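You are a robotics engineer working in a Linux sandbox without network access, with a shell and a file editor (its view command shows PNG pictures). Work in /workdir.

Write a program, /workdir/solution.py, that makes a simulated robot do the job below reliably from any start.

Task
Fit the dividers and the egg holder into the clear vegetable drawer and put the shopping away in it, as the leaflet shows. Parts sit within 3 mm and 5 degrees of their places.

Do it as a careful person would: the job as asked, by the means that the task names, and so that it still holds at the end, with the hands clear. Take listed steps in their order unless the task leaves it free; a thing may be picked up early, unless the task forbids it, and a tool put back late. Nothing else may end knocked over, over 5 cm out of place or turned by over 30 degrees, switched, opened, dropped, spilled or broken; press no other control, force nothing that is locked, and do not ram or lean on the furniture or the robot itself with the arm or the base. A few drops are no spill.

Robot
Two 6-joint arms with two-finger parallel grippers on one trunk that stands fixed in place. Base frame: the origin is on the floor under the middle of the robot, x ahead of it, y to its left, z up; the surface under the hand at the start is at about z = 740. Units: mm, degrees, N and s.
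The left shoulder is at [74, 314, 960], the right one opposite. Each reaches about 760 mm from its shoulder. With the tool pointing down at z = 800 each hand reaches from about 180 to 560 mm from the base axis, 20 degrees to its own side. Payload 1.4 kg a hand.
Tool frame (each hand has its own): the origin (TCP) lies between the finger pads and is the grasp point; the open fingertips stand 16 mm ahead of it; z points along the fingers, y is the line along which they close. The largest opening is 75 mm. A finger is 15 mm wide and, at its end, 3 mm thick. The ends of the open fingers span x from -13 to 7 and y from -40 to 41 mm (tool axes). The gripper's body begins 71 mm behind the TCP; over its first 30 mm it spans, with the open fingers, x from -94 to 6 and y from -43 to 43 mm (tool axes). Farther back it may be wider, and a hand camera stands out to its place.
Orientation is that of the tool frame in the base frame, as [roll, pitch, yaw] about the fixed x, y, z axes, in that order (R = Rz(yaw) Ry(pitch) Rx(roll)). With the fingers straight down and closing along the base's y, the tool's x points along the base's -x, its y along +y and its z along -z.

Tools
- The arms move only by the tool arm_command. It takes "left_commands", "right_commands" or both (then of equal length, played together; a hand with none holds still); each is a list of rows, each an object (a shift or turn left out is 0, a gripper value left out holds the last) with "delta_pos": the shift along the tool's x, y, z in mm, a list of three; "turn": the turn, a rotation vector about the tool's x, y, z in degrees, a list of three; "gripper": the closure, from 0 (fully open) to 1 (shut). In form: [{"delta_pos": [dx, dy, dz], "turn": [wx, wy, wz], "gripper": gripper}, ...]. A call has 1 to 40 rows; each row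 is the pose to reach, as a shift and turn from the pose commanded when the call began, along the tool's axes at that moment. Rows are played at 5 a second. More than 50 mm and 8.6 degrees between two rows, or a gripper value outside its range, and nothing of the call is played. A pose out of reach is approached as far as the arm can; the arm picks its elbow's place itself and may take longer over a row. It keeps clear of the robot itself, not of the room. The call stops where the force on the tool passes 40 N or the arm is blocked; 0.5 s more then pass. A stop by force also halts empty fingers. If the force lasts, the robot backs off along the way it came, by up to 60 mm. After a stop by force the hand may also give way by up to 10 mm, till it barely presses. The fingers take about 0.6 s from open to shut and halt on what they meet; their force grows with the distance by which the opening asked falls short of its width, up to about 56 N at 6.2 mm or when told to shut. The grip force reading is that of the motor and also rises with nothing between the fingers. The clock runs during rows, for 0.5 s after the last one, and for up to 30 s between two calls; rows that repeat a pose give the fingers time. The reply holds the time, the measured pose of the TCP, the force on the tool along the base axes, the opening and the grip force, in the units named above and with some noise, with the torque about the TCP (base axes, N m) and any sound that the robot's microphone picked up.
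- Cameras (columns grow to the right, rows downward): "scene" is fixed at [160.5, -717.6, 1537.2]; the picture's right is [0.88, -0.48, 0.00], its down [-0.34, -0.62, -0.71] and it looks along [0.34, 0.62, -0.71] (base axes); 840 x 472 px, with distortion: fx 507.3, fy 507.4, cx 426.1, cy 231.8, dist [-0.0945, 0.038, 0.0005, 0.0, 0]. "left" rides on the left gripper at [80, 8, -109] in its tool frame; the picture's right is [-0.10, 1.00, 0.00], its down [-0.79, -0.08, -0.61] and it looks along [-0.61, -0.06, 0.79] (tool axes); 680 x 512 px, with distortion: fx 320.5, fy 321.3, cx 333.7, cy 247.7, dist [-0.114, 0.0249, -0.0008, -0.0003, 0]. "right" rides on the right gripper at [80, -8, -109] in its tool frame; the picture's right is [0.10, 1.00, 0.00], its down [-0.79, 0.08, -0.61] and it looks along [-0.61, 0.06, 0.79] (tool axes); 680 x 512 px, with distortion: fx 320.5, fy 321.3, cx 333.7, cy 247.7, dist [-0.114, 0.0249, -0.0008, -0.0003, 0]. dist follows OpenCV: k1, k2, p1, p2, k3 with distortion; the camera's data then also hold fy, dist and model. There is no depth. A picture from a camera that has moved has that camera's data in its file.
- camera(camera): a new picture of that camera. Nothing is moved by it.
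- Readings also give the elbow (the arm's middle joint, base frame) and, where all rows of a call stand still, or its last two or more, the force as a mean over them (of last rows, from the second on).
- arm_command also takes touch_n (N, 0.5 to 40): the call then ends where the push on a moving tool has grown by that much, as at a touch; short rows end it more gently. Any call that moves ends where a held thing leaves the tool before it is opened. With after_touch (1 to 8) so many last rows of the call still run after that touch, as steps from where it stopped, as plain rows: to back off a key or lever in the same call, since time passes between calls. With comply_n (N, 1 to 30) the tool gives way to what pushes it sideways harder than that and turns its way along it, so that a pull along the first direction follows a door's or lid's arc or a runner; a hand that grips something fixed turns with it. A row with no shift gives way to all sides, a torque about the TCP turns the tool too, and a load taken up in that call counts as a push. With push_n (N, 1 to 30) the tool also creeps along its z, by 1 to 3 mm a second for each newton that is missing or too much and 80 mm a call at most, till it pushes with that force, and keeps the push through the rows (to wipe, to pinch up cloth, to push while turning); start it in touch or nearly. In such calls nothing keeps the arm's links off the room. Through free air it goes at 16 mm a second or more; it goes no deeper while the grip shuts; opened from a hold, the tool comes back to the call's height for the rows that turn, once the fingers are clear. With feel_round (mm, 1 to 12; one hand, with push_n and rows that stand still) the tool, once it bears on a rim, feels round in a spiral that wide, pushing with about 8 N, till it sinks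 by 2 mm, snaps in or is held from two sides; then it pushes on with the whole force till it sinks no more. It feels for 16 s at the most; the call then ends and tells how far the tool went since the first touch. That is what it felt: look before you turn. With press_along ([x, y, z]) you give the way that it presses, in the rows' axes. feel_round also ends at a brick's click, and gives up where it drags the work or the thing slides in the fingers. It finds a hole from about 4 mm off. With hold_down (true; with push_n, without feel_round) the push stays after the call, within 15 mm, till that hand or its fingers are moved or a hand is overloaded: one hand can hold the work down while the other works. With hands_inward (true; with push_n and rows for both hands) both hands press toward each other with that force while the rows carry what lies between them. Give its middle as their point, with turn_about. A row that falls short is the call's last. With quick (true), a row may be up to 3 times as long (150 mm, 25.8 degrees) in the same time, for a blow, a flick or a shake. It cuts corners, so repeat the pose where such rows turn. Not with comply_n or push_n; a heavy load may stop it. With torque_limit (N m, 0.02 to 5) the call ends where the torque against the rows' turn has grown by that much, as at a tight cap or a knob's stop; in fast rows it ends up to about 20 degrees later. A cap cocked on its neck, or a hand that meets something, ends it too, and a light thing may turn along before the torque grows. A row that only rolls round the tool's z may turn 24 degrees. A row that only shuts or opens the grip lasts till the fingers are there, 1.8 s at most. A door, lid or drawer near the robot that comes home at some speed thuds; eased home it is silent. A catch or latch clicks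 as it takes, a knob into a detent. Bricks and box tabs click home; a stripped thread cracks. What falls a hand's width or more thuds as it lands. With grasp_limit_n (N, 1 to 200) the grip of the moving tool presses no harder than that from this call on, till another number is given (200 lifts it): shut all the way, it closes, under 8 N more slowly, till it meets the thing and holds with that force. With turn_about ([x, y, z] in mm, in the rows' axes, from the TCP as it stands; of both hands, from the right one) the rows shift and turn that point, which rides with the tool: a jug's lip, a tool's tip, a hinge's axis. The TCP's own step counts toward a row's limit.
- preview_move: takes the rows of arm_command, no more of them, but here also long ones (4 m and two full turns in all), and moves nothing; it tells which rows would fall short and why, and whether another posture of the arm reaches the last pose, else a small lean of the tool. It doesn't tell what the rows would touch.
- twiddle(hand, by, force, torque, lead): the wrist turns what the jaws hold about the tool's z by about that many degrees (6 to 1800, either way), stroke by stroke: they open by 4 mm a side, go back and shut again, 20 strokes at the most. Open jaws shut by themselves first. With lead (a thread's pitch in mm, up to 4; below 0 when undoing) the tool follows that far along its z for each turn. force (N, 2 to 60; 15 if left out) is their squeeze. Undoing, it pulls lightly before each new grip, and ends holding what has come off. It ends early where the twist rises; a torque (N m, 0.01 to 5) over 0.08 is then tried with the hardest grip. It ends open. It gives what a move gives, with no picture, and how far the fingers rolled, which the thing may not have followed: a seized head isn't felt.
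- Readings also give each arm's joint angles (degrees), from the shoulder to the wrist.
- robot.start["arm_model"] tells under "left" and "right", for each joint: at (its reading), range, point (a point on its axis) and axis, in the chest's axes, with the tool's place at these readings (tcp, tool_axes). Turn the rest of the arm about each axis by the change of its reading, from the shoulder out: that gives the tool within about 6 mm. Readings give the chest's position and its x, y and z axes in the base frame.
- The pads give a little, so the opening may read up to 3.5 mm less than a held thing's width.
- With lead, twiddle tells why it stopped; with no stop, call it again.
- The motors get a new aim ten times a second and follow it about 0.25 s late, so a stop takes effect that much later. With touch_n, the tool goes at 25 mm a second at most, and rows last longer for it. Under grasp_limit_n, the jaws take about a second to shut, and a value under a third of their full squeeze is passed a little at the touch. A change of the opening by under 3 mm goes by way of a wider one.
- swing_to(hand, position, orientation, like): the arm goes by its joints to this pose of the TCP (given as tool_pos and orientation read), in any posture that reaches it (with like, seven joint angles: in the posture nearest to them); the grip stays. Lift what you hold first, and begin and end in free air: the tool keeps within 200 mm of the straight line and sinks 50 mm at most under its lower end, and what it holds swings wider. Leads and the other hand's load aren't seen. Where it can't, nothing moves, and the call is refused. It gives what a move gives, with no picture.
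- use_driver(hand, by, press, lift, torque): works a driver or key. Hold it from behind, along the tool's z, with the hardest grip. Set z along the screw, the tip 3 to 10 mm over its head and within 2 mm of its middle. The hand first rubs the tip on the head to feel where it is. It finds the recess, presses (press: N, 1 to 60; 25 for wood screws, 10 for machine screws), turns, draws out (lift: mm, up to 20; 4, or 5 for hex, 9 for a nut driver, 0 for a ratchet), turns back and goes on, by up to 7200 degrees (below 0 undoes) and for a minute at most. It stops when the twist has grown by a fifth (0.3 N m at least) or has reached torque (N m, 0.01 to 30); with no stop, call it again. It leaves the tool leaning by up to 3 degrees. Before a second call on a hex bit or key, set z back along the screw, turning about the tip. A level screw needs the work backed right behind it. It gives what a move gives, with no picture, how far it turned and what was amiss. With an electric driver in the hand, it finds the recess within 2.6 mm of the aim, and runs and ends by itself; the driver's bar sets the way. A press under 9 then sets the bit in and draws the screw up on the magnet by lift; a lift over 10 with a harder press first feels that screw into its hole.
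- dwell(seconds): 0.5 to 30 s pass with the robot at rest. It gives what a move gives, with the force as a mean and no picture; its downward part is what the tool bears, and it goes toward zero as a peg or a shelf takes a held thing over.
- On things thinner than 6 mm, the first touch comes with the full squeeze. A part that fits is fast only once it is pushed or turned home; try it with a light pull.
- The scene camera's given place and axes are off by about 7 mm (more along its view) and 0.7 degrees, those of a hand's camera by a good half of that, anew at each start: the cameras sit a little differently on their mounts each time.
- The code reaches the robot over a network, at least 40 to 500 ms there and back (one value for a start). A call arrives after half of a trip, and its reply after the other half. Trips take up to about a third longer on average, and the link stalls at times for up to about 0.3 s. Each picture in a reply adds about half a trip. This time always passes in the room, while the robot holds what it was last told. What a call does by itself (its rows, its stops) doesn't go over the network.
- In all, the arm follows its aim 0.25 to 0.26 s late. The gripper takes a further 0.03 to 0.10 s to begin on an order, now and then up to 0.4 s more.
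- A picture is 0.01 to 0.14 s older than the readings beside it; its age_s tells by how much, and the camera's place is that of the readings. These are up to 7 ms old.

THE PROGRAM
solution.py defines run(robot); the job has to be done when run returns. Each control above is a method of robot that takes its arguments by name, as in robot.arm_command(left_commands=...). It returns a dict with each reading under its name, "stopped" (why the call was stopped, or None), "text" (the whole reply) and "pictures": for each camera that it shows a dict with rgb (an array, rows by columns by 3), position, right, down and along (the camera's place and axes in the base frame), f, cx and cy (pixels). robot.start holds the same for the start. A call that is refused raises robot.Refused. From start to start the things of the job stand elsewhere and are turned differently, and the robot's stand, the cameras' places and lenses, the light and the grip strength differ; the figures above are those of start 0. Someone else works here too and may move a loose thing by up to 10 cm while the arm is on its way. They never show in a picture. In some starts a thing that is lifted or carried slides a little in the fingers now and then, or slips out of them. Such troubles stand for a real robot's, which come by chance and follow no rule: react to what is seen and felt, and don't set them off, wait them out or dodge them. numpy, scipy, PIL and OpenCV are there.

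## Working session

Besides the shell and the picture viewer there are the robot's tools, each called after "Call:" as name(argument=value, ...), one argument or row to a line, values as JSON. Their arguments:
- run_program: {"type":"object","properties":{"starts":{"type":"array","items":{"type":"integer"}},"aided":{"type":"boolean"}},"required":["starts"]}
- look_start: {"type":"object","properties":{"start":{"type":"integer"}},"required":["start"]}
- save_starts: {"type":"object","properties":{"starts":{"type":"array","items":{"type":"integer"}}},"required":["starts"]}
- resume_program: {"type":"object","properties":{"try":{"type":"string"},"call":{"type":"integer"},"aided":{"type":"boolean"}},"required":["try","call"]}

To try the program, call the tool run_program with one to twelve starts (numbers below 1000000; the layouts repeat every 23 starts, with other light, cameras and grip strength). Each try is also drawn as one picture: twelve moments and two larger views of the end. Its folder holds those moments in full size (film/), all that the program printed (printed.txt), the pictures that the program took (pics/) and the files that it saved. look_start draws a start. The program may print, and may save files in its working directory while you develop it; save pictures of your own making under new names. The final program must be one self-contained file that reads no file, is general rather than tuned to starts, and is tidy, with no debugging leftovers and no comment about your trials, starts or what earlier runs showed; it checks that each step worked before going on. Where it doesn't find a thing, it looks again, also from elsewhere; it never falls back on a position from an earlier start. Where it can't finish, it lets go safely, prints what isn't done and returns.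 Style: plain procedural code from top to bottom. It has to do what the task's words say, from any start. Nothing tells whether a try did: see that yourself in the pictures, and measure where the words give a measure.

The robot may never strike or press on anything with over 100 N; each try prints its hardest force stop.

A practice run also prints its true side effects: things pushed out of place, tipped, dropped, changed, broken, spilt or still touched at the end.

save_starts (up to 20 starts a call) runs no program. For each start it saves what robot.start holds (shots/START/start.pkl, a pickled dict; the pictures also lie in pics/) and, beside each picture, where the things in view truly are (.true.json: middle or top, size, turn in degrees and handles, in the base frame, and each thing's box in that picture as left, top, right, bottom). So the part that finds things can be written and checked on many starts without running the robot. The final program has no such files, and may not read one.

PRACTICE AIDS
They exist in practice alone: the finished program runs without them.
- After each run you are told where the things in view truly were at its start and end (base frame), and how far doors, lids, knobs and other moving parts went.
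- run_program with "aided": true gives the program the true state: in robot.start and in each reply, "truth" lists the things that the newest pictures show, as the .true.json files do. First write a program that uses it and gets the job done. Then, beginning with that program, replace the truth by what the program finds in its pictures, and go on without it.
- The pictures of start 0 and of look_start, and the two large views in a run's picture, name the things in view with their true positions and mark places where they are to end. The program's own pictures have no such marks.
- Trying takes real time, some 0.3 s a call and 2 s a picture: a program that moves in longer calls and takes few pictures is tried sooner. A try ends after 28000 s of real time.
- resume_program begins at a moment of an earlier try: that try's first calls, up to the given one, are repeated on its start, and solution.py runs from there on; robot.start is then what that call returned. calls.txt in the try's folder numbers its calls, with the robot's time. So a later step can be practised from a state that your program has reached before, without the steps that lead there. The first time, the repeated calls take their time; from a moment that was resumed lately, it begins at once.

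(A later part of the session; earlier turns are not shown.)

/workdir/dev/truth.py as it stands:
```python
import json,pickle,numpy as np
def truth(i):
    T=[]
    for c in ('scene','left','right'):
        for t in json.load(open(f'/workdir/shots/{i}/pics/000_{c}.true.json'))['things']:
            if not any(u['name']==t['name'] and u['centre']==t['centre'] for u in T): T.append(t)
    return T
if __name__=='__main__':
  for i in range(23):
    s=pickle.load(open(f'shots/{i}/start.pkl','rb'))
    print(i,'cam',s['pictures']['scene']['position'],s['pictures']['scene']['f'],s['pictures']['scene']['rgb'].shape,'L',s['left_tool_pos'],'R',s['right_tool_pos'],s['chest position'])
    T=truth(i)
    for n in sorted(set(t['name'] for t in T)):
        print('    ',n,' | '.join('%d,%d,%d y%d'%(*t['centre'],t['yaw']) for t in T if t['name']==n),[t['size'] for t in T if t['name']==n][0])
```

```bash
cd /workdir && cat dev/t15.py && cat dev/t14.py && cat dev/lib.py | head -60
```

```text
exec(open('/workdir/dev/t14.py').read().rsplit('\nif __name__',1)[0])
def d2(p,g):
    if 'best' not in p: return 'PINCH %s %.1f %s off %.1f'%(p['hand'][0],p['cost'],p['values'].round(),p['off_pad'])
    k=p['best'][0]; rel=g['releases'][k]; tool=where(g['parent'])@rel@p['held']
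    return '%s %s %.1f t%.0f l%.0f up%.0f (%.1f,%.1f,%.1f)'%('->' if g['parent'] else 'RELAY %s'%rel[:3,3].round(),p['hand'][0],p['cost'],180-slant(tool),np.degrees(np.arcsin(tool[2,1])),rel[2,3]-g['rests'][k][2,3],*p['parts'])
def fake(n,nm,g,p):
    THINGS[nm]['moves']=THINGS[nm].get('moves',0)+1; txt=d2(p,g); h=p['hand']
    if 'best' in p: set_thing(nm,g['parent'],g['rests'][p['best'][0]],[0]*6)
    else:
        tool=where(nm)@p['grasp']; q0=ARMS[h]['joints']; ARMS[h].update(joints=joints_for(h,tool),opening=p['width'])
        txt+=' hover room %.1f'%joint_room(joints_for(h,raised(h,tool,(level_above(nm,where(nm))-where(nm)[2,3])*finger_way(tool))))
        set_thing(nm,h,inverse(p['grasp']),[0]*6)
        if g:
            best,c=plan_release(nm,h,turns_of(nm)@p['grasp'],np.array([p['width']]),np.zeros(1),g,60)
            if best is None: txt+=' NO RELEASE'; set_thing(nm,None,g['rests'][0],[0]*6)
            else: set_thing(nm,None,g['rests'][best[0]],[0]*6); txt+=' release %.1f'%c
        else:
            T=plan_slide(nm,h)@inverse(p['grasp']); set_thing(nm,None,on_table(*T[:2,3],heading(T)),[0]*6); txt+=' slide by %.0f'%norm(T[:3,3]-(tool@inverse(p['grasp']))[:3,3])
        txt+=' to %s'%where(nm)[:3,3].round(); ARMS[h].update(joints=q0,opening=75)
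    if p['cost']>{'radish':16}.get(sort_of(nm),10) or not (g and g['parent']): print('%d %-12s %s'%(n,nm,txt),flush=True)
def sim(n):
    load_sv(n); t=time.process_time()
    jobs=[(all_named(s),behind_drawer,choose_nearer) for s in SHOPPING]+[(ns,lambda m:not in_place(m),lambda a:choose_direct(a) or choose_nearer(a)) for ns in STEPS]
    for names,due,choose in jobs:
        for _ in range(14):
            able=[m for m in names if due(m) and THINGS[m].get('moves',0)<8]
            if not able: break
            try: fake(n,*choose(able))
            except Setback as e: print(n,able,e); break
    print(n,'cpu %.0f'%(time.process_time()-t),not_done(),flush=True)
if __name__=='__main__':
    ns=sorted(SETS) if sys.argv[1]=='all' else sorted(SETS)[0::2] if sys.argv[1]=='even' else sorted(SETS)[1::2] if sys.argv[1]=='odd' else list(map(int,sys.argv[1].split(',')))
    for n in ns: sim(n)
exec(open('/workdir/dev/sets.py').read())
def load_sv(n):
    s,v=pickle.load(open('/workdir/dev/sv_%d.pkl'%n,'rb')); set_state(s)
    FILTER['table'] = Delaunay(np.vstack([carry(where(name), thing_balls(name, 20)[:, :3])[:, :2] for name in shaped_things()]))
def top(n,scale=.55,extra=None):
    im=np.full((int(700*scale),int(1400*scale),3),255,np.uint8)
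    P=lambda p:(int((700-p[1])*scale),int((880-p[0])*scale))
    for nm in shaped_things():
        for pose,row in zip(*room_solids([nm])):
            if row[6]>15 and abs(row[3]-row[4])<1: cv2.circle(im,P(pose[:3,3]),int(row[3]*scale),{'egg':(0,100,160),'mandarin':(0,140,255)}.get(sort_of(nm),(255,0,0)),-1)
            else: cv2.polylines(im,[np.array([P(p) for p in carry(pose,row[3:6]*np.array([[1,1,0],[1,-1,0],[-1,-1,0],[-1,1,0]]))])],True,(90,90,90),1)
        if sort_of(nm) in('egg','mandarin','bottle'): cv2.putText(im,nm[-1],(P(where(nm)[:3,3])[0]-4,P(where(nm)[:3,3])[1]+4),0,.4,(255,255,255),1)
    for h in ARMS:
        for r in (490,700): cv2.circle(im,P(where(h+' shoulder')[:3,3]),int(r*scale),(200,220,200),1)
    cv2.putText(im,'%d (%d)'%(n,n%23),(5,20),0,.6,(0,0,255),2); return im
if __name__=='__main__':
    ims=[]
    for n in sorted(SETS,key=lambda n:n%23):
        load_sv(n); out=[]
        for nm in shaped_things():
            if sort_of(nm) in SHOPPING:
                r=min(norm((where(nm)-where(h+' shoulder'))[:2,3]) for h in ARMS)
                if r>660: out.append('%s r%.0f'%(nm,r))
        print(n%23,n,out); ims.append(top(n,.36))
    sheet(ims,3)
import glob,pickle,sys,time,os
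sys.path.insert(0,'/workdir/dev')
__OFFLINE__=1
for f in sorted(glob.glob('/workdir/dev/src/*.py')): exec(compile(open(f).read(),f,'exec'))
exec(open('/workdir/dev/debug.py').read())
np.set_printoptions(suppress=True,precision=2,linewidth=200)
from truth import truth
def true_things(i):
    out={};n={}
    for t in truth(i%23):
        nm={'vegetable drawer':'drawer','brown egg':'egg'}.get(t['name'],t['name']); c=t['centre']
        if nm not in KINDS: continue
        yaw=t['yaw']+{'drawer':90,'egg holder':90}.get(nm,180 if 'divider' in nm else 0)
        T=shift(c[0],c[1],t['foot_top_z'][0])@spin(Z,float(yaw))
        if nm=='drawer': T=T@shift(6,0,0)
        if nm in('egg','mandarin','cross divider'): n[nm]=n.get(nm,0)+1; nm+=' %d'%n[nm]
        out[nm]=T
    return out
def set_arms(e):
    for h in SIDE:
        c=e['cmd'][h]; T=shift(*c[0]); T[:3,:3]=c[1]; ARMS[h]['aim']=T; take_reading(h,read_pose(e['state'],h)); ARMS[h]['opening']=e['state'][h+'_grip_width']
def draw(view,fits,s=1.0,mask=True):
    im=(255*(view['picture']['rgb'][:,:,::-1]/255.)**.7).astype(np.uint8)
    if mask: im[view['masked']]=(im[view['masked']]*.7+[40,0,0]).astype(np.uint8)
    im=cv2.resize(im,None,fx=s,fy=s,interpolation=cv2.INTER_CUBIC); txt=[]
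    for n,f in fits.items():
        edges,outward,at,normal,scale,offset,close,rate=f['DEBUG']
        P=at+normal*(rate@f['change'])[:,None]
        for p,c in zip(P,close.max(1)):
            cv2.circle(im,tuple((((p+.5)*s-.5)*8).astype(int).tolist()),int(7),(0,255,0) if c>.3 else (0,0,255),-1,16,3)
        txt.append(('%s %.2f'%(n[:9],f['support']),P.mean(0)*s,f.get('good',1)))
    flip=view['camera']!='scene camera'
    if flip: im=np.ascontiguousarray(im[::-1,::-1])
    for t,p,g in txt:
        if flip: p=np.array(im.shape[1::-1])-p
        cv2.putText(im,t,(int(p[0])-30,int(p[1])),0,.4,(0,255,255) if g else (255,0,255),1,16)
    return im
def sheet(ims,cols=3,name='a'):
    h=max(i.shape[0] for i in ims); w=min(i.shape[1] for i in ims)
    ims=[cv2.resize(i,(w,int(i.shape[0]*w/i.shape[1])),interpolation=cv2.INTER_AREA) for i in ims]; h=max(i.shape[0] for i in ims)
    ims=[cv2.copyMakeBorder(i,0,h-i.shape[0],0,0,0) for i in ims]
    while len(ims)%cols: ims.append(ims[0]*0)
    cv2.imwrite(f'/workdir/view/{name}.png',np.vstack([np.hstack(ims[k:k+cols]) for k in range(0,len(ims),cols)]))
```

```bash
cd /workdir && cat dev/src/40_vision.py
```

```text
# ---------------------------------------------------------------- seeing

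RANDOM = np.random.default_rng(0)


def project(view, points):
    """Pixels of points given in the camera's frame; those that it can't see land far outside."""
    lens = view['lens']
    k1, k2, p1, p2, k3 = lens['dist']
    depth = np.maximum(points[..., 2], 1e-3)
    x, y = points[..., 0] / depth, points[..., 1] / depth
    seen = (x * x + y * y < 3.5) & (depth > 15)
    x, y = np.where(seen, x, -2.5), np.where(seen, y, -2.5)
    r = x * x + y * y
    bulge = 1 + r * (k1 + r * (k2 + r * k3))
    column = lens['f'] * (x * bulge + 2 * p1 * x * y + p2 * (r + 2 * x * x)) + lens['cx']
    row = lens['fy'] * (y * bulge + p1 * (r + 2 * y * y) + 2 * p2 * x * y) + lens['cy']
    return np.where(seen[..., None], np.stack([column, row], -1), -999.0)


def pixel(image, at):
    """Nearest pixels; outside the picture, those of its border."""
    height, width = image.shape[:2]
    row, column = np.clip(at[..., 1] + 0.5, 0, height - 1).astype(int), np.clip(at[..., 0] + 0.5, 0, width - 1).astype(int)
    return image.reshape(height * width, *image.shape[2:]).take(row * width + column, 0)


def colour_match(colours, which, shade=0.0):
    """How well colours fit their ranges, from 0 to 1; shade allows them to be that much darker."""
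    ranges = COLOUR_RANGE[np.asarray(which, int)] - np.float32([[shade, 0], [0, 0], [0, 0]])
    excess = np.maximum(np.maximum(ranges[..., 0] - colours, colours - ranges[..., 1]), 0) / COLOUR_SOFT
    return np.exp(-0.5 * norm(excess) ** 2)


def mask_robot(view):
    """Marks the border of the picture and the pixels that the robot may cover."""
    mask = np.zeros(view['colour'].shape[:2], np.uint8)
    cv2.rectangle(mask, (0, 0), (mask.shape[1] - 1, mask.shape[0] - 1), 1, 5)
    to_camera = inverse(where(view['camera']))
    for hand, arm in ARMS.items():
        balls = hand_balls(arm['opening'])
        points = carry(to_camera @ where(hand), balls[:, :3])
        for finger in np.split(points[:2 * len(FINGER_POINTS)], 2):
            for low, high in ((-15, 17), (-33, -13), (-70, -29)):
                at = project(view, finger[(FINGER_POINTS[:, 2] > low) & (FINGER_POINTS[:, 2] < high)])
                if (at > -999).all():
                    hull = cv2.convexHull(at.round().astype(np.int32))
                    cv2.fillConvexPoly(mask, hull, 1)
                    cv2.polylines(mask, [hull], True, 1, int(2 + 5 * view['lens']['f'] / norm(finger[0])))
        links = arm_balls(hand, arm['joints'])
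        points = np.vstack([points[-len(BODY_BALLS):], carry(to_camera, links[:, :3])])
        for at, point, radius in zip(project(view, points), points, np.r_[BODY_BALLS[:, 3], links[:, 3]]):
            if at[0] > -999 and point[2] > 2 * radius:
                cv2.circle(mask, tuple(at.astype(int).tolist()), int((radius + 4) * view['lens']['f'] / point[2]), 1, -1)
    view['masked'] = mask > 0


def make_view(camera, picture):
    """Prepares a picture: its colours relative to the table's wood, and what the robot hides."""
    if camera in ARMS:
        take_reading(camera, picture_pose(picture) @ inverse(THINGS[camera + ' camera']['base']))
    rgb = cv2.GaussianBlur(picture['rgb'].astype(np.float32), (0, 0), 0.8) + 6
    red, green, blue = np.moveaxis(np.log(rgb), -1, 0)
    colour = np.dstack([(red + green + blue) / 3, red - blue, green - (red + blue) / 2])
    view = dict(camera=camera + ' camera', lens={key: picture[key] for key in ('f', 'fy', 'cx', 'cy', 'dist')}, colour=colour,
                arms=postures(), pose=where(camera + ' camera'))
    mask_robot(view)
    table = np.stack(grid(span(240, 820, 8), span(-720, 650, 8), [TABLE_Z]), -1)
    at = project(view, carry(inverse(where(view['camera'])), table))
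    at = at[~pixel(view['masked'], at)]
    sample = pixel(colour, at)
    at = at[(abs(sample[:, 1] - 0.65) < 0.3) & (abs(sample[:, 2] - 0.03) < 0.09)]
    eye = THINGS[view['camera']]
    if len(at) > 30:
        eye['wood'] = np.median(pixel(colour, at), 0), np.median(pixel(rgb, at), 0)
    wood_colour, wood_rgb = eye.get('wood', (np.float32([4.1, 0.6, 0.03]), np.float32([80, 62, 45])))
    view.update(colour=(colour - wood_colour).astype(np.float16), light=(2000 * rgb / wood_rgb).astype(np.uint16))
    DEBUG(view.update(picture=picture) if '__OFFLINE__' in globals() else None)
    return view


def postures():
    return {hand: (arm['joints'], arm['opening']) for hand, arm in ARMS.items()}


def return_to(arms):
    """Sets the filter's arms to postures that they once had."""
    for hand, (q, opening) in arms.items():
        advance_arm(hand, q)
        ARMS[hand]['opening'] = opening


def outline(view, kind, poses):
    """Outline samples of a kind at a stack of poses in the camera's frame.

    Returns for each sample: its pose's number, its edge, the outward way in the thing's frame,
    the pixel, the outward way in the picture, and pixels per mm."""
    edges = kind['edges']
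    eyes = inverse(poses)[:, :3, 3]
    first = eyes @ edges[:, 3:6].T - (edges[:, :3] * edges[:, 3:6]).sum(1)
    second = eyes @ edges[:, 6:9].T - (edges[:, :3] * edges[:, 6:9]).sum(1)
    which, k = np.nonzero((first * second < 0) & ((first > 0) | (edges[:, 10] == 0)))
    edges = edges[k]
    outward = unit(edges[:, 3:6] * abs(second[which, k, None]) + edges[:, 6:9] * abs(first[which, k, None]))
    edges[:, :3] += edges[:, 11:12] * outward
    axes = poses[which, :3, :3]
    point = np.einsum('nij,nj->ni', axes, edges[:, :3]) + poses[which, :3, 3]
    way = np.einsum('nij,nj->ni', axes, outward)
    at = project(view, point)
    tangent = unit(project(view, point + 0.2 * unit(np.cross(point, way))) - at)
    normal = np.c_[tangent[:, 1], -tangent[:, 0]]
    scale = ((project(view, point + 0.2 * way) - at) * normal).sum(1) / 0.2
    return which, edges, outward, at, normal, scale


def room_solids(names, known=None):
    """The solids of these things: for each the pose of its middle in the base frame, and its row."""
    poses, rows = [np.zeros((0, 4, 4))], [np.zeros((0, 8))]
    for name in names:
        solids = THINGS[name]['kind']['solids']
        poses.append(locate(name, known)[0] @ shift(*solids[:, :3].T))
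        rows.append(solids)
    return np.concatenate(poses), np.concatenate(rows)


def hidden(points, eye, solids):
    """Which of the points have a solid between them and the eye."""
    poses, rows = solids
    to_solid = inverse(poses)
    start = carry(to_solid, points)
    way = carry(to_solid, eye[None]) - start + 1e-9
    ends = np.stack([(sign * (rows[:, None, 3:6] + 0.5) - start) / way for sign in (-1, 1)])
    enter, leave = np.maximum(ends.min(0).max(-1), 1.5 / norm(way)), np.minimum(ends.max(0).min(-1), 1)
    s, k = np.nonzero(enter < leave)
    share = enter[s, k] + (leave - enter)[s, k] * np.array([[0.25], [0.5], [0.75]])
    inside = solid_distance(rows[s], start[s, k] + share[..., None] * way[s, k]).min(0) < 0.5
    return np.isin(np.arange(len(points)), k[inside])


def edge_candidates(view, at, normal, colours, reach, masked):
    """The likeliest edges along each sample's normal: their offsets (pixels) and weights."""
    steps = np.arange(-reach - 3, reach + 4)
    line = at[:, None] + steps[:, None] * normal[:, None]
    profile = 0
    for aside in (-1.5, 0, 1.5):
        spots = (line + aside * normal[:, None, ::-1] * (1, -1)).astype(np.float32)
        profile = profile + cv2.remap(view['light'], spots[..., 0], spots[..., 1], cv2.INTER_LINEAR,
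                                      borderMode=cv2.BORDER_REPLICATE).astype(np.float32)
    slope = norm(profile[:, 4:-2] - profile[:, 2:-4])
    before, middle, after = slope[:, :-2], slope[:, 1:-1], slope[:, 2:]
    offset = steps[4:-4] + np.clip((before - after) / (2 * (before - 2 * middle + after) - 1e-9), -0.5, 0.5)
    lit, shaded = (colour_match(pixel(view['colour'], line), colours[:, None], shade) for shade in (0, 1.1))
    match = 0.15 * lit + 0.85 * shaded
    inner, outer = np.maximum(match[:, 1:-7], match[:, 2:-6]), match[:, 7:-1]
    contrast = middle / norm(profile[:, 4:-4])
    weight = contrast ** 2 / (contrast ** 2 + 0.04 ** 2) * inner * (1 - 0.25 * outer)
    weight *= (middle > before) & (middle >= after) & ~(masked & pixel(view['masked'], line[:, 4:-4]))
    best = np.argsort(-weight, 1)[:, :4]
    return np.take_along_axis(offset, best, 1), np.take_along_axis(weight, best, 1)


def fit_outline(view, kind, camera, pose, solids, mean, cov):
    """Fits a kind's outline to a picture, given a prior on the shift and turn from its pose.

    Returns None where too little of it is in sight."""
    start = pose @ from_six(mean)
    _, edges, outward, at, normal, scale = outline(view, kind, (inverse(camera) @ start)[None])
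    masked = kind is not KINDS['fingers']
    keep = np.flatnonzero(~pixel(view['masked'], at) if masked else at[:, 0] > 0)
    cells = np.c_[at[keep] // 5, normal[keep] > 0]
    keep = keep[np.unique(cells, axis=0, return_index=True)[1]]
    keep = keep[~hidden(carry(start, edges[keep, :3]), camera[:3, 3], solids)]
    if len(keep) < 8:
        return None
    edges, outward, at, normal, scale = (a[keep] for a in (edges, outward, at, normal, scale))
    rate = scale[:, None] * np.c_[outward, np.radians(np.cross(edges[:, :3], outward))]
    spread = np.percentile(np.sqrt(((rate @ cov) * rate).sum(1).clip(0)), 90)
    offset, weight = edge_candidates(view, at, normal, edges[:, 9], int(np.clip(2.5 * spread + 5, 6, 60)), masked)
    noise = np.hypot(0.5, kind['rough'] * scale)
    values, vectors = np.linalg.eigh(cov)
    root = vectors * np.sqrt(values.clip(0))
    white = rate @ root

    def closeness(guess, blur):
        miss = (offset - (guess @ white.T)[..., None]) / np.hypot(noise, blur)[:, None]
        return weight * np.exp(-0.5 * miss ** 2)

    def merit(guess, blur):
        return np.log(closeness(guess, blur).max(-1) + 0.2).sum(-1) - (guess ** 2).sum(-1)

    guesses, width = np.zeros((1, 6)), 1.3
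    while spread * width > 1.5:
        drawn = guesses[RANDOM.integers(len(guesses), size=400)] + RANDOM.normal(size=(400, 6)) * width
        drawn, width = np.vstack([guesses, drawn]), width / 2
        guesses = drawn[np.argsort(-merit(drawn, spread * width * 0.7))[:12]]
    for blur in (1.5, 1.0, 0.7, 0.5, 0.3, 0, 0):
        close = closeness(guesses, blur)
        share = close / (close.sum(-1, keepdims=True) + 0.08) / (noise ** 2 + blur ** 2)[:, None] / 3
        normal_matrix = np.einsum('gn,ni,nj->gij', share.sum(-1), white, white) + np.eye(6)
        guesses = np.linalg.solve(normal_matrix, ((share * offset).sum(-1) @ white)[..., None])[..., 0]
    best = np.argmax(merit(guesses, 0))
    information = rate.T @ (share[best].sum(-1)[:, None] * rate)
    return dict(count=len(keep), support=closeness(guesses[best], 1.0).max(-1).mean(), surprise=norm(guesses[best]),
                change=root @ guesses[best], information=information,
                pull=rate.T @ (share[best] * offset).sum(-1) + information @ mean,
                DEBUG=(edges, outward, at, normal, scale, offset, close[best], rate))


def shaped_things():
    return [name for name, thing in THINGS.items() if thing['kind'] and thing['kind'] is not KINDS['fingers']
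            and not thing.get('lost')]


def solids_around(name, known=None):
    return room_solids([other for other in shaped_things() if other != name and 'fingers' not in name], known)


def to_fit(view):
    """The things whose outlines are to be fitted to a picture, the large ones first."""
    hand = THINGS[view['camera']]['parent']
    edge_on = [name for name in RACK_PLACES if hand and ARMS[hand]['holds'] == name]
    fingers = [hand + ' fingers'] if hand and ARMS[hand]['opening'] > FULL_OPEN - 0.6 else []
    return fingers + sorted((name for name in shaped_things() if name not in edge_on + ['rack']),
                            key=lambda name: -THINGS[name]['kind']['size'])


def fit_all(view, names):
    """Updates the filter with the outline of each of these things that is in sight; returns their fits."""
    prior_mean, prior_cov = FILTER['mean'].copy(), FILTER['cov'].copy()
    for _ in range(3):
        mask_robot(view)
        known, fits = {}, {}
        camera, camera_twist = locate(view['camera'], known)
        mean, cov = prior_mean.copy(), prior_cov.copy()
        for name in names:
            pose, twist = locate(name, known)
            kind = THINGS[name]['kind']
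            change = np.linalg.solve(adjoint(pose), twist - camera_twist)
            expected, shared = change @ (mean - FILTER['mean']), cov @ change.T
            fit = fit_outline(view, kind, camera, pose, solids_around(name, known), expected, change @ shared)
            if fit is None:
                continue
            fits[name] = fit
            fit['good'] = fit['support'] > 0.42 and fit['surprise'] < 5
            if fit['good']:
                floor = np.diag(np.repeat([1, np.degrees(1 / kind['size'])], 3) ** 2) * (0.15 + kind['rough'] / 2) ** 2
                soften = inverse(np.eye(6) + fit['information'] @ floor)
                information, pull = soften @ fit['information'], soften @ fit['pull']
                gain = shared @ inverse(np.eye(6) + information @ change @ shared)
                mean = mean + gain @ (pull - information @ expected)
                cov = cov - gain @ information @ shared.T
        FILTER.update(mean=mean, cov=(cov + cov.T) / 2)
        view['pose'] = where(view['camera'])
        if norm(to_six(inverse(camera) @ view['pose']) * (1, 1, 1, 4, 4, 4)) < 4:
            break
    return fits


def stray_of(name):
    """How far a thing may have slid in the fingers or been nudged, and along which axes."""
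    parent, size = THINGS[name]['parent'], THINGS[name]['kind']['size']
    if parent in ARMS:
        return [5, 0.1, 6, 0.2, 10, 0.2], where(parent)
    if name in RACK_PLACES:
        return [0.3, 0, 3, 0, 120 / size, 0] if parent == 'drawer' else [2, 1, 3, 1, 120 / size, 0.3], where(name)
    if parent == 'egg holder':
        return [0.5, 0.5, 1.5, 10, 10, 0], where(name) @ shift(0, 0, 16)
    lean = 4 * (sort_of(name) in ('egg', 'mandarin'))
    return [5, 5, 1.0 * (parent is not None), lean, lean, 200 / size], where(name)


def has_strayed(view, name, fit):
    """Whether the picture shows a thing clearly better a little aside of where it is thought to be."""
    held = THINGS[name]['parent'] in ARMS
    enough, resting = 20 + 10 * held + 40 * (name == 'egg holder'), name in RACK_PLACES and not held
    if fit['count'] < enough or 'fingers' in name or (fit['good'] and fit['support'] > (0.5 if resting else 0.7)):
        return False
    spread = spread_of(name, *stray_of(name))
    wider = fit_outline(view, THINGS[name]['kind'], view['pose'], where(name), solids_around(name), np.zeros(6),
                        spread @ spread.T + np.diag(doubt(name, view['camera']) ** 2))
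    return bool(wider) and wider['support'] > max(0.55, fit['support'] + (0.12 if fit['surprise'] < 5 else -0.03))


def track(view, may_stray=True, names=None):
    """Takes a picture into the filter, all of it or only some things. Returns the fit of each thing in sight."""
    now = postures()
    return_to(view['arms'])
    before, names = dict(mean=FILTER['mean'].copy(), cov=FILTER['cov'].copy()), names or to_fit(view)
    fits = fit_all(view, names)
    strays = [name for name, fit in fits.items() if may_stray and has_strayed(view, name, fit)]
    if strays:
        DEBUG('  strays', {name: round(fits[name]['support'], 2) for name in strays})
        FILTER.update(before)
        for name in strays:
            loosen(name, *stray_of(name))
        fits = fit_all(view, names)
    return_to(now)
    return fits


def edge_maps(view):
    """How much every second pixel looks like an edge (0 to 250), for eight ways of its normal."""
    if 'edge maps' not in view:
        light = cv2.GaussianBlur(view['light'].astype(np.float32), (0, 0), 1.0)
        across, down = (cv2.Sobel(light, -1, *way) / 4 / norm(light)[..., None] for way in ((1, 0), (0, 1)))
        slopes = [(2500 * np.minimum(norm(across * np.cos(a) + down * np.sin(a)), 0.1)).astype(np.uint8)
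                  for a in np.float32(np.arange(8) * np.pi / 8)]
        ridges = [cv2.dilate(cv2.subtract(slopes[k], slopes[k - 4]), np.ones((3, 3))) for k in range(8)]
        view['edge maps'] = np.dstack([cv2.GaussianBlur(ridge, (0, 0), 1.5)[::2, ::2] for ridge in ridges])
    return view['edge maps']


def colour_score(view, kind, poses):
    """For poses in the camera's frame: the summed match of the spots in sight, and their number."""
    at = project(view, carry(poses, kind['spots'][:, :3]))
    seen = ~pixel(view['masked'], at)
    return (colour_match(pixel(view['colour'], at), kind['spots'][:, 3]) * seen).sum(1), seen.sum(1)


def outline_score(view, kind, poses):
    """The same for the outline."""
    sparse = dict(edges=kind['edges'][np.random.default_rng(0).permutation(len(kind['edges']))[:450]])
    which, edges, _, at, normal, _ = outline(view, sparse, poses)
    seen = ~pixel(view['masked'], at)
    which, edges, at, normal = which[seen], edges[seen], at[seen], normal[seen]
    way = np.round(np.arctan2(normal[:, 1], normal[:, 0]) * 8 / np.pi).astype(int) % 8
    score = pixel(edge_maps(view), at / 2)[np.arange(len(at)), way] / 250
    score *= colour_match(pixel(view['colour'], at - 4 * normal), edges[:, 9])
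    return np.bincount(which, score, len(poses)), np.bincount(which, minlength=len(poses))


def pooled(scorer, views, kind, poses, slack):
    """A score's mean over all that the pictures show of each pose; slack favours what is well seen."""
    sums = np.zeros((2, len(poses)))
    for view in views:
        to_camera = inverse(view['pose'])
        middles = carry(to_camera, poses[:, :3, 3])
        margin = kind['size'] * view['lens']['f'] / norm(middles)[:, None]
        at = project(view, middles)
        near = ((at > -margin) & (at < view['masked'].shape[::-1] + margin)).all(1)
        near = np.flatnonzero(near & (norm(middles) < 1.9 * view['lens']['f'] + kind['size']))
        batch = 4000 if scorer is colour_score else 300
        for start in range(0, len(near), batch):
            some = near[start:start + batch]
            sums[:, some] += scorer(view, kind, to_camera @ poses[some])
    return sums[0] / (sums[1] + slack)


def on_table(x, y, yaw=0.0):
    return shift(x, y, TABLE_Z) @ spin(Z, yaw)


def propose(views, kind, places, turns, wanted):
    """The likeliest poses of a kind, well apart from each other, among these places and turns."""
    middle = dict(spots=kind['spots'][[np.argmin(norm(carry(turns[0], kind['spots'][:, :3])[:, :2]))]], size=0)
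    places = places[pooled(colour_score, views, middle, places @ turns[0], 0.3) > 0.25]
    colour = np.array([pooled(colour_score, views, kind, places @ turn, 0.3 * len(kind['spots'])) for turn in turns])
    turn, place = np.nonzero(colour > 0.4 * colour.max(initial=0))
    poses, colour = places[place] @ turns[turn], colour[turn, place]
    colour *= 1 - 0.8 * pooled(colour_score, views, dict(kind, spots=kind['around']), poses, 0.1)
    best = np.argsort(-colour)[:1500]
    poses, score = poses[best], pooled(outline_score, views, kind, poses[best], 25) * colour[best]
    chosen = []
    while len(chosen) < wanted and score.max(initial=0) > 0.02:
        chosen.append(poses[np.argmax(score)])
        score[norm(poses[:, :3, 3] - chosen[-1][:3, 3]) < 20] = 0
    return chosen


def refine(views, name, pose, solids):
    """Fits the place and the tilt of a round thing to all the pictures together."""
    spread = np.linalg.solve(adjoint(np.eye(4)), adjoint(middle_of(name))) * (3, 3, 3, 9, 9, 0)
    mean, cov = np.zeros(6), spread @ spread.T
    for view in views * 2:
        fit = fit_outline(view, KINDS[sort_of(name)], view['pose'], pose, solids, mean, cov)
        if fit and fit['support'] > 0.3:
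            mean = mean + fit['change']
            cov = cov @ inverse(np.eye(6) + fit['information'] @ cov) + spread @ spread.T / 9
    return pose @ from_six(mean)


def confirm(views, kind, pose, solids):
    """How well the pictures bear out a kind at about this pose, from 0 to 1."""
    cov = np.diag(np.square([3, 3, 1.5, 0.4, 0.4, 3 if kind['period'] else 0.01]))
    fits = [(view, fit_outline(view, kind, view['pose'], pose, solids, np.zeros(6), cov)) for view in views]
    fits = [(view, fit) for view, fit in fits if fit]
    if not fits:
        return 0.0
    support = sum(fit['support'] * fit['count'] for _, fit in fits) / (sum(fit['count'] for _, fit in fits) + 10)
    return support * np.sqrt(pooled(colour_score, [view for view, _ in fits], kind, pose[None], 0.1)[0])


def distance_to(solids, points):
    """Distance from each point to the nearest solid."""
    least = np.full(len(points), 999.0)
    for pose, row in zip(*solids):
        least = np.minimum(least, solid_distance(row, carry(inverse(pose), points)))
    return least


def free_places(leave_out=()):
    """Places all over the table on which no known thing stands."""
    places = on_table(*grid(span(215, 850, 5), span(-790, 660, 5)))
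    solids = room_solids([name for name in shaped_things() if name not in leave_out])
    return places[distance_to(solids, places[:, :3, 3] + 8 * Z) > 12]


def find(names, views, places, yaws=None, may_topple=False):
    """Looks for things of one kind at these places; returns the names of those that it found."""
    sort = sort_of(names[0])
    kind, solids = KINDS[sort], room_solids([name for name in shaped_things() if name not in names])
    yaws = np.arange(0, kind['period'] or 1, 8.0) if yaws is None else np.array(yaws)
    poses = propose(views, kind, places, spin(Z, yaws), len(names) + 4)
    scored = [(confirm(views, kind, pose, solids), pose) for pose in poses]
    for tilt in TOPPLES[sort][1] if may_topple and sort in TOPPLES else ():
        poses = propose(views, kind, places, toppled(sort, tilt, np.arange(0, 360, 20.0)), 8)
        poses = [refine(views, sort, pose, solids) for pose in poses]
        scored += [(confirm(views, kind, pose, solids) - 0.05, pose) for pose in poses]
    scored.sort(key=lambda pair: -pair[0])
    DEBUG(names[0], ' '.join('%.2f(%d,%d,%d,%d,t%d)' % (score, *pose[:3, 3], heading(pose), slant(pose)) for score, pose in scored[:len(names) + 4]))
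    found = []
    for score, pose in scored:
        alike = [name for name in shaped_things() if THINGS[name]['kind'] is kind and (name in found or name not in names)]
        if score > 0.3 and len(found) < len(names) and distance_to(room_solids(alike), (pose @ middle_of(sort))[None, :3, 3] + Z)[0] > 12:
            found.append(names[len(found)])
            set_thing(found[-1], None, pose, [5, 5, 0.3, 0, 0, 4 if kind['period'] else 0])
    return found
```

```bash
cd /workdir && cat dev/src/70_survey.py dev/src/60_motion.py; cat dev/debug.py
```

```text
# ---------------------------------------------------------------- finding everything

SHOPPING = {'egg': 6, 'mandarin': 4, 'rice cake': 2, 'radish': 1, 'bottle': 2}
# Where the left hand looks at the table from (x, y, z, azimuth, tilt); the right one mirrors it.
LOOKOUTS = [(300, 560, 980, 15, 0), (300, 260, 980, 0, 0), (340, 60, 1000, -25, 10), (480, 90, 1020, -25, 24),
            (470, 120, 980, -75, 22), (540, 360, 1000, 0, 25), (400, 400, 980, 10, 10), (460, 500, 1000, 45, 18)]


def all_named(sort):
    return ['%s %d' % (sort, k + 1) for k in range(SHOPPING[sort])]


def missing(names):
    return [name for name in names if name not in shaped_things()]


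def sweep(robot, turn):
    """Pictures of the whole table, with the hands turned by so much from their usual lookouts."""
    views = []
    for hand, side in SIDE.items():
        park(robot, OTHER[hand])
        for x, y, z, azimuth, tilt in np.array(LOOKOUTS, float):
            q = joints_for(hand, moved(pointing(azimuth * side + turn, tilt), (x, y * side + turn, z)))
            if joint_room(q) > 0 and route(hand, q) is not None:
                travel(robot, hand, q)
                set_fingers(robot, hand, FULL_OPEN)
                views.append(take_view(robot, hand))
        park(robot, hand)
    return views


def track_all(views):
    for view in views:
        fits = track(view)
        DEBUG_FITS(view, fits, [])


def lock_on(name, views):
    """Finds the drawer in one hand's pictures, and with it the errors of that arm's readings.
    These are some degrees at first, so each picture is searched by itself and the best comes first."""
    kind, trials = KINDS['drawer'], []
    places, leeway = on_table(*grid(span(380, 680, 10), span(-300, 300, 10))), np.diag(np.square([12, 12, 10, 3, 3, 3]))
    for view in views:
        for pose in propose([view], kind, places, spin(Z, span(-20, 20, 4)), 2):
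            fit = fit_outline(view, kind, view['pose'], pose, room_solids([]), np.zeros(6), leeway)
            if fit and fit['support'] > 0.5:
                trials.append((fit['count'] * (fit['support'] - 0.45), view, pose))
    if not trials:
        return False
    _, first, pose = max(trials, key=lambda trial: trial[0])
    set_thing(name, None, pose, [25, 25, 0.3, 0, 0, 4])
    others = sorted((view for view in views if view is not first),
                    key=lambda view: -outline_score(view, kind, inverse(view['pose'][None]) @ pose)[1][0])
    for view in [first] + others:
        track(view, False)
    return True


def find_drawer(views):
    """Locks both arms on to the drawer; tells whether each has seen it."""
    for name, hand in (('drawer', 'left'), ('drawer 2', 'right')):
        if not lock_on(name, [view for view in views if view['camera'] == hand + ' camera']):
            return False
        THINGS['drawer']['lost'] = hand == 'left'
    unite('drawer', 'drawer 2')
    for view in views:
        track(view, False)
    return True


def find_rest(views):
    """Looks in the pictures for all that is not found yet; tells whether nothing is missing any more."""
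    x, y = where('drawer')[:2, 3]
    if missing(['leaflet']):
        find(['leaflet'], views, on_table(*grid(x + span(150, 280, 5), y + span(-130, 80, 6))), span(-14, 14, 2))
    if missing(['rack']) and find(['rack'], views, on_table(*grid(span(230, 450, 4), span(-300, 220, 8))), 90 + span(-15, 15, 1.5)):
        for name, (x, y) in RACK_PLACES.items():
            set_thing(name, 'rack', shift(x, y, RACK_FLOOR), [1.5, 0.7, 0.3, 1, 0.2, 0.3])
    loose = [['egg holder'], ['carton'], *map(all_named, ['radish', 'rice cake', 'bottle', 'mandarin'])]
    for names in filter(None, map(missing, loose)):
        find(names, views, free_places())
    track_all(views)
    if missing(all_named('egg')):
        holes = [] if missing(['carton']) else [where('carton') @ carton_holes()]
        find(missing(all_named('egg')), views, np.vstack([free_places()] + holes))
        track_all(views)
    return not missing(sum(loose, ['leaflet', 'rack']) + all_named('egg'))


def survey(robot):
    """Finds the things, and with them the errors of the cameras and arms."""
    views = []
    for turn in (0, 20, -20):
        views += sweep(robot, turn)
        if ('drawer' in shaped_things() or find_drawer(views)) and find_rest(views):
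            break
    if missing(['drawer', 'leaflet', 'rack']):
        raise Setback('not found: %s' % ', '.join(missing(['drawer', 'leaflet', 'rack'])))
    FILTER['table'] = Delaunay(np.vstack([carry(where(name), thing_balls(name, 20)[:, :3])[:, :2] for name in shaped_things()]))


def haunts(name, points, radius):
    """Where a lost thing may stand: within a radius of some points, also in the seats made for it."""
    sort = sort_of(name)
    places = [free_places([other for other in THINGS if THINGS[other]['parent'] == name])]
    if sort in GRIPS:
        parent, seats = seats_of(name)
        places.append(where(parent) @ seats)
    if name in RACK_PLACES:
        x, y = RACK_PLACES[name]
        return np.vstack([places[-1], where('rack') @ shift(x + span(-20, 20, 4), y, RACK_FLOOR)])
    if sort in GRIPS:
        places.append(where('drawer') @ shift(*grid(span(-100, 100, 5), span(-170, 170, 5)), FLOOR))
    if sort == 'egg' and not missing(['carton']):
        places.append(where('carton') @ carton_holes())
    places = np.vstack(places)
    return places[(norm(places[:, None, :2, 3] - points[:, :2]) < radius).any(1)]


def peek(robot, point, distance, turn, hand=None):
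    """A picture of a point from the nearer hand, or the given one; None where it has no view of it."""
    hand = hand or min(ARMS, key=lambda hand: norm(SHOULDER[hand] - point))
    park(robot, OTHER[hand])
    q = viewpoint(hand, point, distance, robot_balls(OTHER[hand]), turn)
    if q is None or route(hand, q) is None:
        return None
    travel(robot, hand, q)
    set_fingers(robot, hand, FULL_OPEN)
    return take_view(robot, hand)


def seek(robot, name):
    """Looks for a lost thing where it was, then from other sides, then all over the table."""
    thing = THINGS[name]
    thing['sought in vain'] = thing.get('sought in vain', 0) + 1
    points = np.array([where(name)[:3, 3], thing.get('last stood', where(name))[:3, 3]])
    points[:, 2] = TABLE_Z + 25
    points = points[:1] if norm(points[0] - points[1]) < 100 else points[::-1]
    views, yaws = [], [0.0] if name in RACK_PLACES else None
    for turns in ([0, 45], [-45], None):
        new = [peek(robot, point, 330, turn) for point in points for turn in turns] if turns else sweep(robot, 0)
        track_all(filter(None, new))
        views += filter(None, new)
        if views and find([name], views, haunts(name, points, 170 if turns else 999), yaws, True):
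            thing.update({'lost': False, 'sought in vain': 0})
            tips = 5 if sort_of(name) in TOPPLES else 1
            loosen(name, [0, 0, 2, tips, tips, 0], where(name) @ middle_of(name))
            for view in views:
                track(view, False, [name])
            if name != 'drawer' and (abs(relative(name, 'drawer')[:2, 3]) < (INNER_X, INNER_Y)).all():
                hang_on(name, 'egg holder' if sort_of(name) == 'egg' and seat_under(name) is not None else 'drawer')
            DEBUG('  found', name, where(name)[:3, 3], 'tilt %.0f' % slant(where(name)), 'was', points[-1])
            return


def seek_lost(robot):
    """Seeks all that is lost, the large things first."""
    lost = [name for name, thing in THINGS.items() if thing.get('lost') and thing.get('sought in vain', 0) < 2]
    for name in sorted(lost, key=lambda name: -THINGS[name]['kind']['size']):
        seek(robot, name)
# ---------------------------------------------------------------- moving

# Per joint: the turn over which friction builds up, its growth with the torque, how far the motor
# rests from its aim, and how far it gives way to each N m of a load.
FRICTION_RUN = np.array([0.2, 0.2, 0.95, 0.6, 0.18, 0.32])
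FRICTION_PER_NM = np.array([0, 0.03, 0, 0, 0, 0])
USUAL_DROOP = np.array([0.02, -0.08, -0.06, 0.07, 0, 0.02])
SOFTNESS = np.array([0, 0.5, 0.9, 2.4, 2, 0])


class Setback(Exception):
    """A step did not work out."""


def note(reply):
    for hand, arm in ARMS.items():
        take_reading(hand, read_pose(reply, hand))
        arm['opening'] = reply[hand + '_grip_width']


def play(robot, hand, tools, gripper=None, **options):
    """Sends poses, as they are to be commanded, to one arm."""
    arm = ARMS[hand]
    rows = [dict(delta_pos=six[:3].tolist(), turn=six[3:].tolist()) for six in to_six(inverse(arm['aim']) @ tools)]
    if gripper is not None:
        rows = [dict(row, gripper=gripper) for row in rows]
    reply = robot.arm_command(**{hand + '_commands': rows}, **options)
    arm['aim'] = arm['eased'] = tools[-1]
    DEBUG_PLAY(hand, tools, gripper, options, reply)
    if reply['stopped']:
        arm['aim'] = arm['eased'] = read_pose(reply, hand)
        note(reply)
        resync(robot, hand)
        raise Setback('the %s arm stopped: %s' % (hand, reply['stopped']))
    note(reply)


def aim_for(hand, q, run):
    """The motors' aim for a posture: it leads by what the load and, after a run, friction hold back."""
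    arm = ARMS[hand]
    own, loaded = (gravity_torque(hand, q, load) for load in (0.0, arm['load']))
    friction = FRICTION_LAG + FRICTION_PER_NM * (own - 9.2) + BACKLASH
    aim = q + USUAL_DROOP + arm['droop'] - SOFTNESS * (loaded - own) + friction * np.tanh(run / FRICTION_RUN)
    return np.clip(aim, JOINT_LOW + (0, 0, 16, 0, 0, 0), JOINT_HIGH)


def follow(robot, hand, path, step, **options):
    """Moves through joint angles, with rows about a step (mm) apart."""
    rows, last, run = [backward(hand, ARMS[hand]['aim'])], ARMS[hand]['joints'], np.zeros(6)
    for q in path:
        run, last = np.where(run * (q - last) < 0, 0, run) + q - last, q
        rows.extend(between(hand, rows[-1], aim_for(hand, q, run), step))
    slowing = [rows[-1] + share * (rows[-2] - rows[-1]) for share in (0.4, 0.1, 0)]
    tools = forward(hand, np.array(rows[1:-1] + slowing))
    for start in range(0, len(tools), 24):
        play(robot, hand, tools[start:start + 24], **options)
    ARMS[hand]['eased'] = forward(hand, aim_for(hand, path[-1], np.zeros(6)))
    DEBUG_MOVE(hand, path, step)


def travel(robot, hand, q):
    """Goes to a posture through free air."""
    path = route(hand, q) if joint_room(q) > -2 else None
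    if path is None:
        raise Setback('no free way for the %s arm' % hand)
    ARMS[hand]['droop'] *= 0.5
    follow(robot, hand, path, 28 if ARMS[hand]['holds'] else 40)


def miss(hand, tool):
    """How far the hand is from a pose, in mm; a degree counts as two."""
    return norm(to_six(inverse(tool) @ where(hand)) * (1, 1, 1, 2, 2, 2))


def glide(robot, hand, tool, step=12.0, **options):
    """Moves the hand straight to a pose."""
    start = where(hand)
    six = to_six(inverse(start) @ tool)
    shares = np.linspace(0, 1, int(max(norm(six[:3]), 5 * norm(six[3:])) / step) + 2)[1:]
    path = joints_for(hand, start @ np.array([from_six(share * six) for share in shares]))
    if not np.isfinite(path[-1]).all():
        raise Setback('out of reach for the %s arm' % hand)
    follow(robot, hand, path[np.isfinite(path).all(1)], step + 10, **options)
    return path[-1]


def settle(robot, hand, tool, tolerance, step=12.0):
    """Glides to a pose in free air and corrects till the readings agree with it."""
    for _ in range(3):
        q = glide(robot, hand, tool, step)
        off = miss(hand, tool)
        ARMS[hand]['droop'] += 0.7 * off ** 2 / (off ** 2 + 9) * np.clip(q - ARMS[hand]['joints'], -1, 1)
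        if off < tolerance:
            break


def set_fingers(robot, hand, opening, force=200):
    """Opens or shuts the fingers and waits till they stand still. Meanwhile the arm's aim does not
    lead it any more, or it would creep on."""
    for _ in range(4):
        before = ARMS[hand]['opening']
        play(robot, hand, np.array([ARMS[hand]['eased']] * 2), 1 - opening / FULL_OPEN, grasp_limit_n=force)
        if min(abs(ARMS[hand]['opening'] - before), abs(ARMS[hand]['opening'] - opening)) < 0.4:
            break


def resync(robot, hand):
    """After a stop the commanded pose is unknown; this sets it to where the arm stands."""
    arm = ARMS[hand]
    angles = Rotation.from_matrix(arm['aim'][:3, :3]).as_euler('xyz', degrees=True)
    try:
        note(robot.swing_to(hand=hand, position=arm['aim'][:3, 3].tolist(), orientation=angles.tolist(),
                            like=np.insert(arm['joints'], 2, 0).tolist()))
    except robot.Refused:
        pass


def park(robot, hand):
    q = joints_for(hand, moved(pointing(70.0 * SIDE[hand], 15.0), (150, 560 * SIDE[hand], 1020)))
    if norm(q - ARMS[hand]['joints']) > 10:
        travel(robot, hand, q)


def take_view(robot, camera):
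    reply = robot.camera(camera=camera)
    view = make_view(camera, reply['pictures'][camera])
    DEBUG_VIEW(view, reply)
    return view


def look(robot, camera):
    """Takes a new picture into the filter. Tells for each thing in sight whether the picture bears it out.
    A thing that should be in plain sight on the table and is not there is marked as lost."""
    view = take_view(robot, camera)
    fits = track(view)
    DEBUG_FITS(view, fits, [arm['holds'] for arm in ARMS.values()] + ['drawer'])
    fits = {name: fits[name] for name in shaped_things() if name in fits}
    for name, fit in fits.items() if any(fit['good'] for fit in fits.values()) else ():
        if fit['support'] < 0.17 and fit['count'] > 60 and THINGS[name]['parent'] is None:
            THINGS[name]['lost'] = name != 'leaflet'
            DEBUG('  GONE', name)
    return {name: fit['good'] for name, fit in fits.items() if fit['good'] or fit['count'] > 15}
import pickle as _pickle, time as _time
np.set_printoptions(suppress=True, precision=2, linewidth=220)
_LOG = dict(moves=[], plays=[], views=[], notes=[])
def DEBUG(*a, **k):
    if a and a[0] is not None:
        if '__OFFLINE__' in globals(): print(*a, **k)
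        else:
            with open('debug.txt', 'a') as f: print(*a, **k, file=f)
def _state():
    return dict(table=FILTER['table'].points[FILTER['table'].convex_hull.ravel()] if FILTER.get('table') else None, mean=FILTER['mean'].copy(), cov=FILTER['cov'].astype(np.float32), arms={h: {k: (v.copy() if hasattr(v, 'copy') else v) for k, v in a.items()} for h, a in ARMS.items()},
                things={n: {k: v for k, v in t.items() if k != 'kind'} for n, t in THINGS.items()})
def DEBUG_PLAY(hand, tools, gripper, options, reply):
    _LOG['plays'].append(dict(hand=hand, tools=tools, gripper=gripper, options=options, reply={k: v for k, v in reply.items() if k not in ('pictures', 'truth')}))
    extra = [l for l in reply['text'].split('\n') if any(w in l.lower() for w in ('sound', 'thud', 'click', 'crack', 'short', 'heard'))]
    if reply['stopped'] or extra: DEBUG('   call', len(_LOG['plays']), 't', reply['time_s'], reply['stopped'], extra)
def DEBUG_MOVE(hand, path, step):
    a = ARMS[hand]
    _LOG['moves'].append(dict(hand=hand, path=np.array(path), step=step, q=a['joints'].copy(), aim=backward(hand, a['aim']), droop=a['droop'].copy(), load=a['load'], play=len(_LOG['plays'])))
def DEBUG_VIEW(view, reply):
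    view['number'] = len(_LOG['views'])
    _LOG['views'].append(dict(camera=view['camera'], picture={k: v for k, v in reply['pictures'][view['camera'].split()[0]].items() if k != 'rgb'}, truth=reply.get('truth'), state=_state(), play=len(_LOG['plays'])))
def DEBUG_FITS(view, fits, only=None):
    DEBUG('  v%s %s:' % (view.get('number'), view['camera'][0]), ' '.join('%s%s=%.2f/%.1f/%d' % ('' if f['good'] else '!', n[:3] + n[-1], f['support'], f['surprise'], f['count']) for n, f in fits.items() if not f['good'] or only is None or n in only))
def DEBUG_PLAN(name, goals, plan):
    DEBUG('>>', name, 'to', goals and (goals['parent'] or 'stopover'), plan['hand'], 'cost %.1f' % plan['cost'], np.round(plan['parts'], 1), 'at', where(name)[:2, 3].round(), 'grasp', plan['grasp'][:3, 3], 'tilt %.0f' % (180 - slant(plan['grasp'])), 'call', len(_LOG['plays']), 'view', len(_LOG['views']), *(['PINCH', plan['values'], 'off pad %.1f' % plan['off_pad']] if 'values' in plan else []))
def DEBUG_END():
    if 'drawer' in THINGS: DEBUG('END', {n: in_place(n) for n in THINGS if sort_of(n) in GRIPS and not in_place(n)}, {n: np.round(np.r_[relative(n, 'drawer')[:3, 3], heading(relative(n, 'drawer')), slant(where(n))], 1).tolist() for n in THINGS if sort_of(n) in GRIPS})
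    _LOG['end'] = _state(); _LOG['poses'] = {n: where(n) for n in THINGS}
    _pickle.dump(_LOG, open('log.pkl', 'wb')); import resource; print('cpu %.0f s, %.0f MB, calls %d, views %d' % (_time.process_time(), resource.getrusage(0).ru_maxrss / 1024, len(_LOG['plays']), len(_LOG['views'])))

_run = run
def run(robot):
    try:
        _run(robot)
    except Exception:
        import traceback; print(traceback.format_exc()[-900:]); DEBUG(traceback.format_exc())
    DEBUG_END()
```

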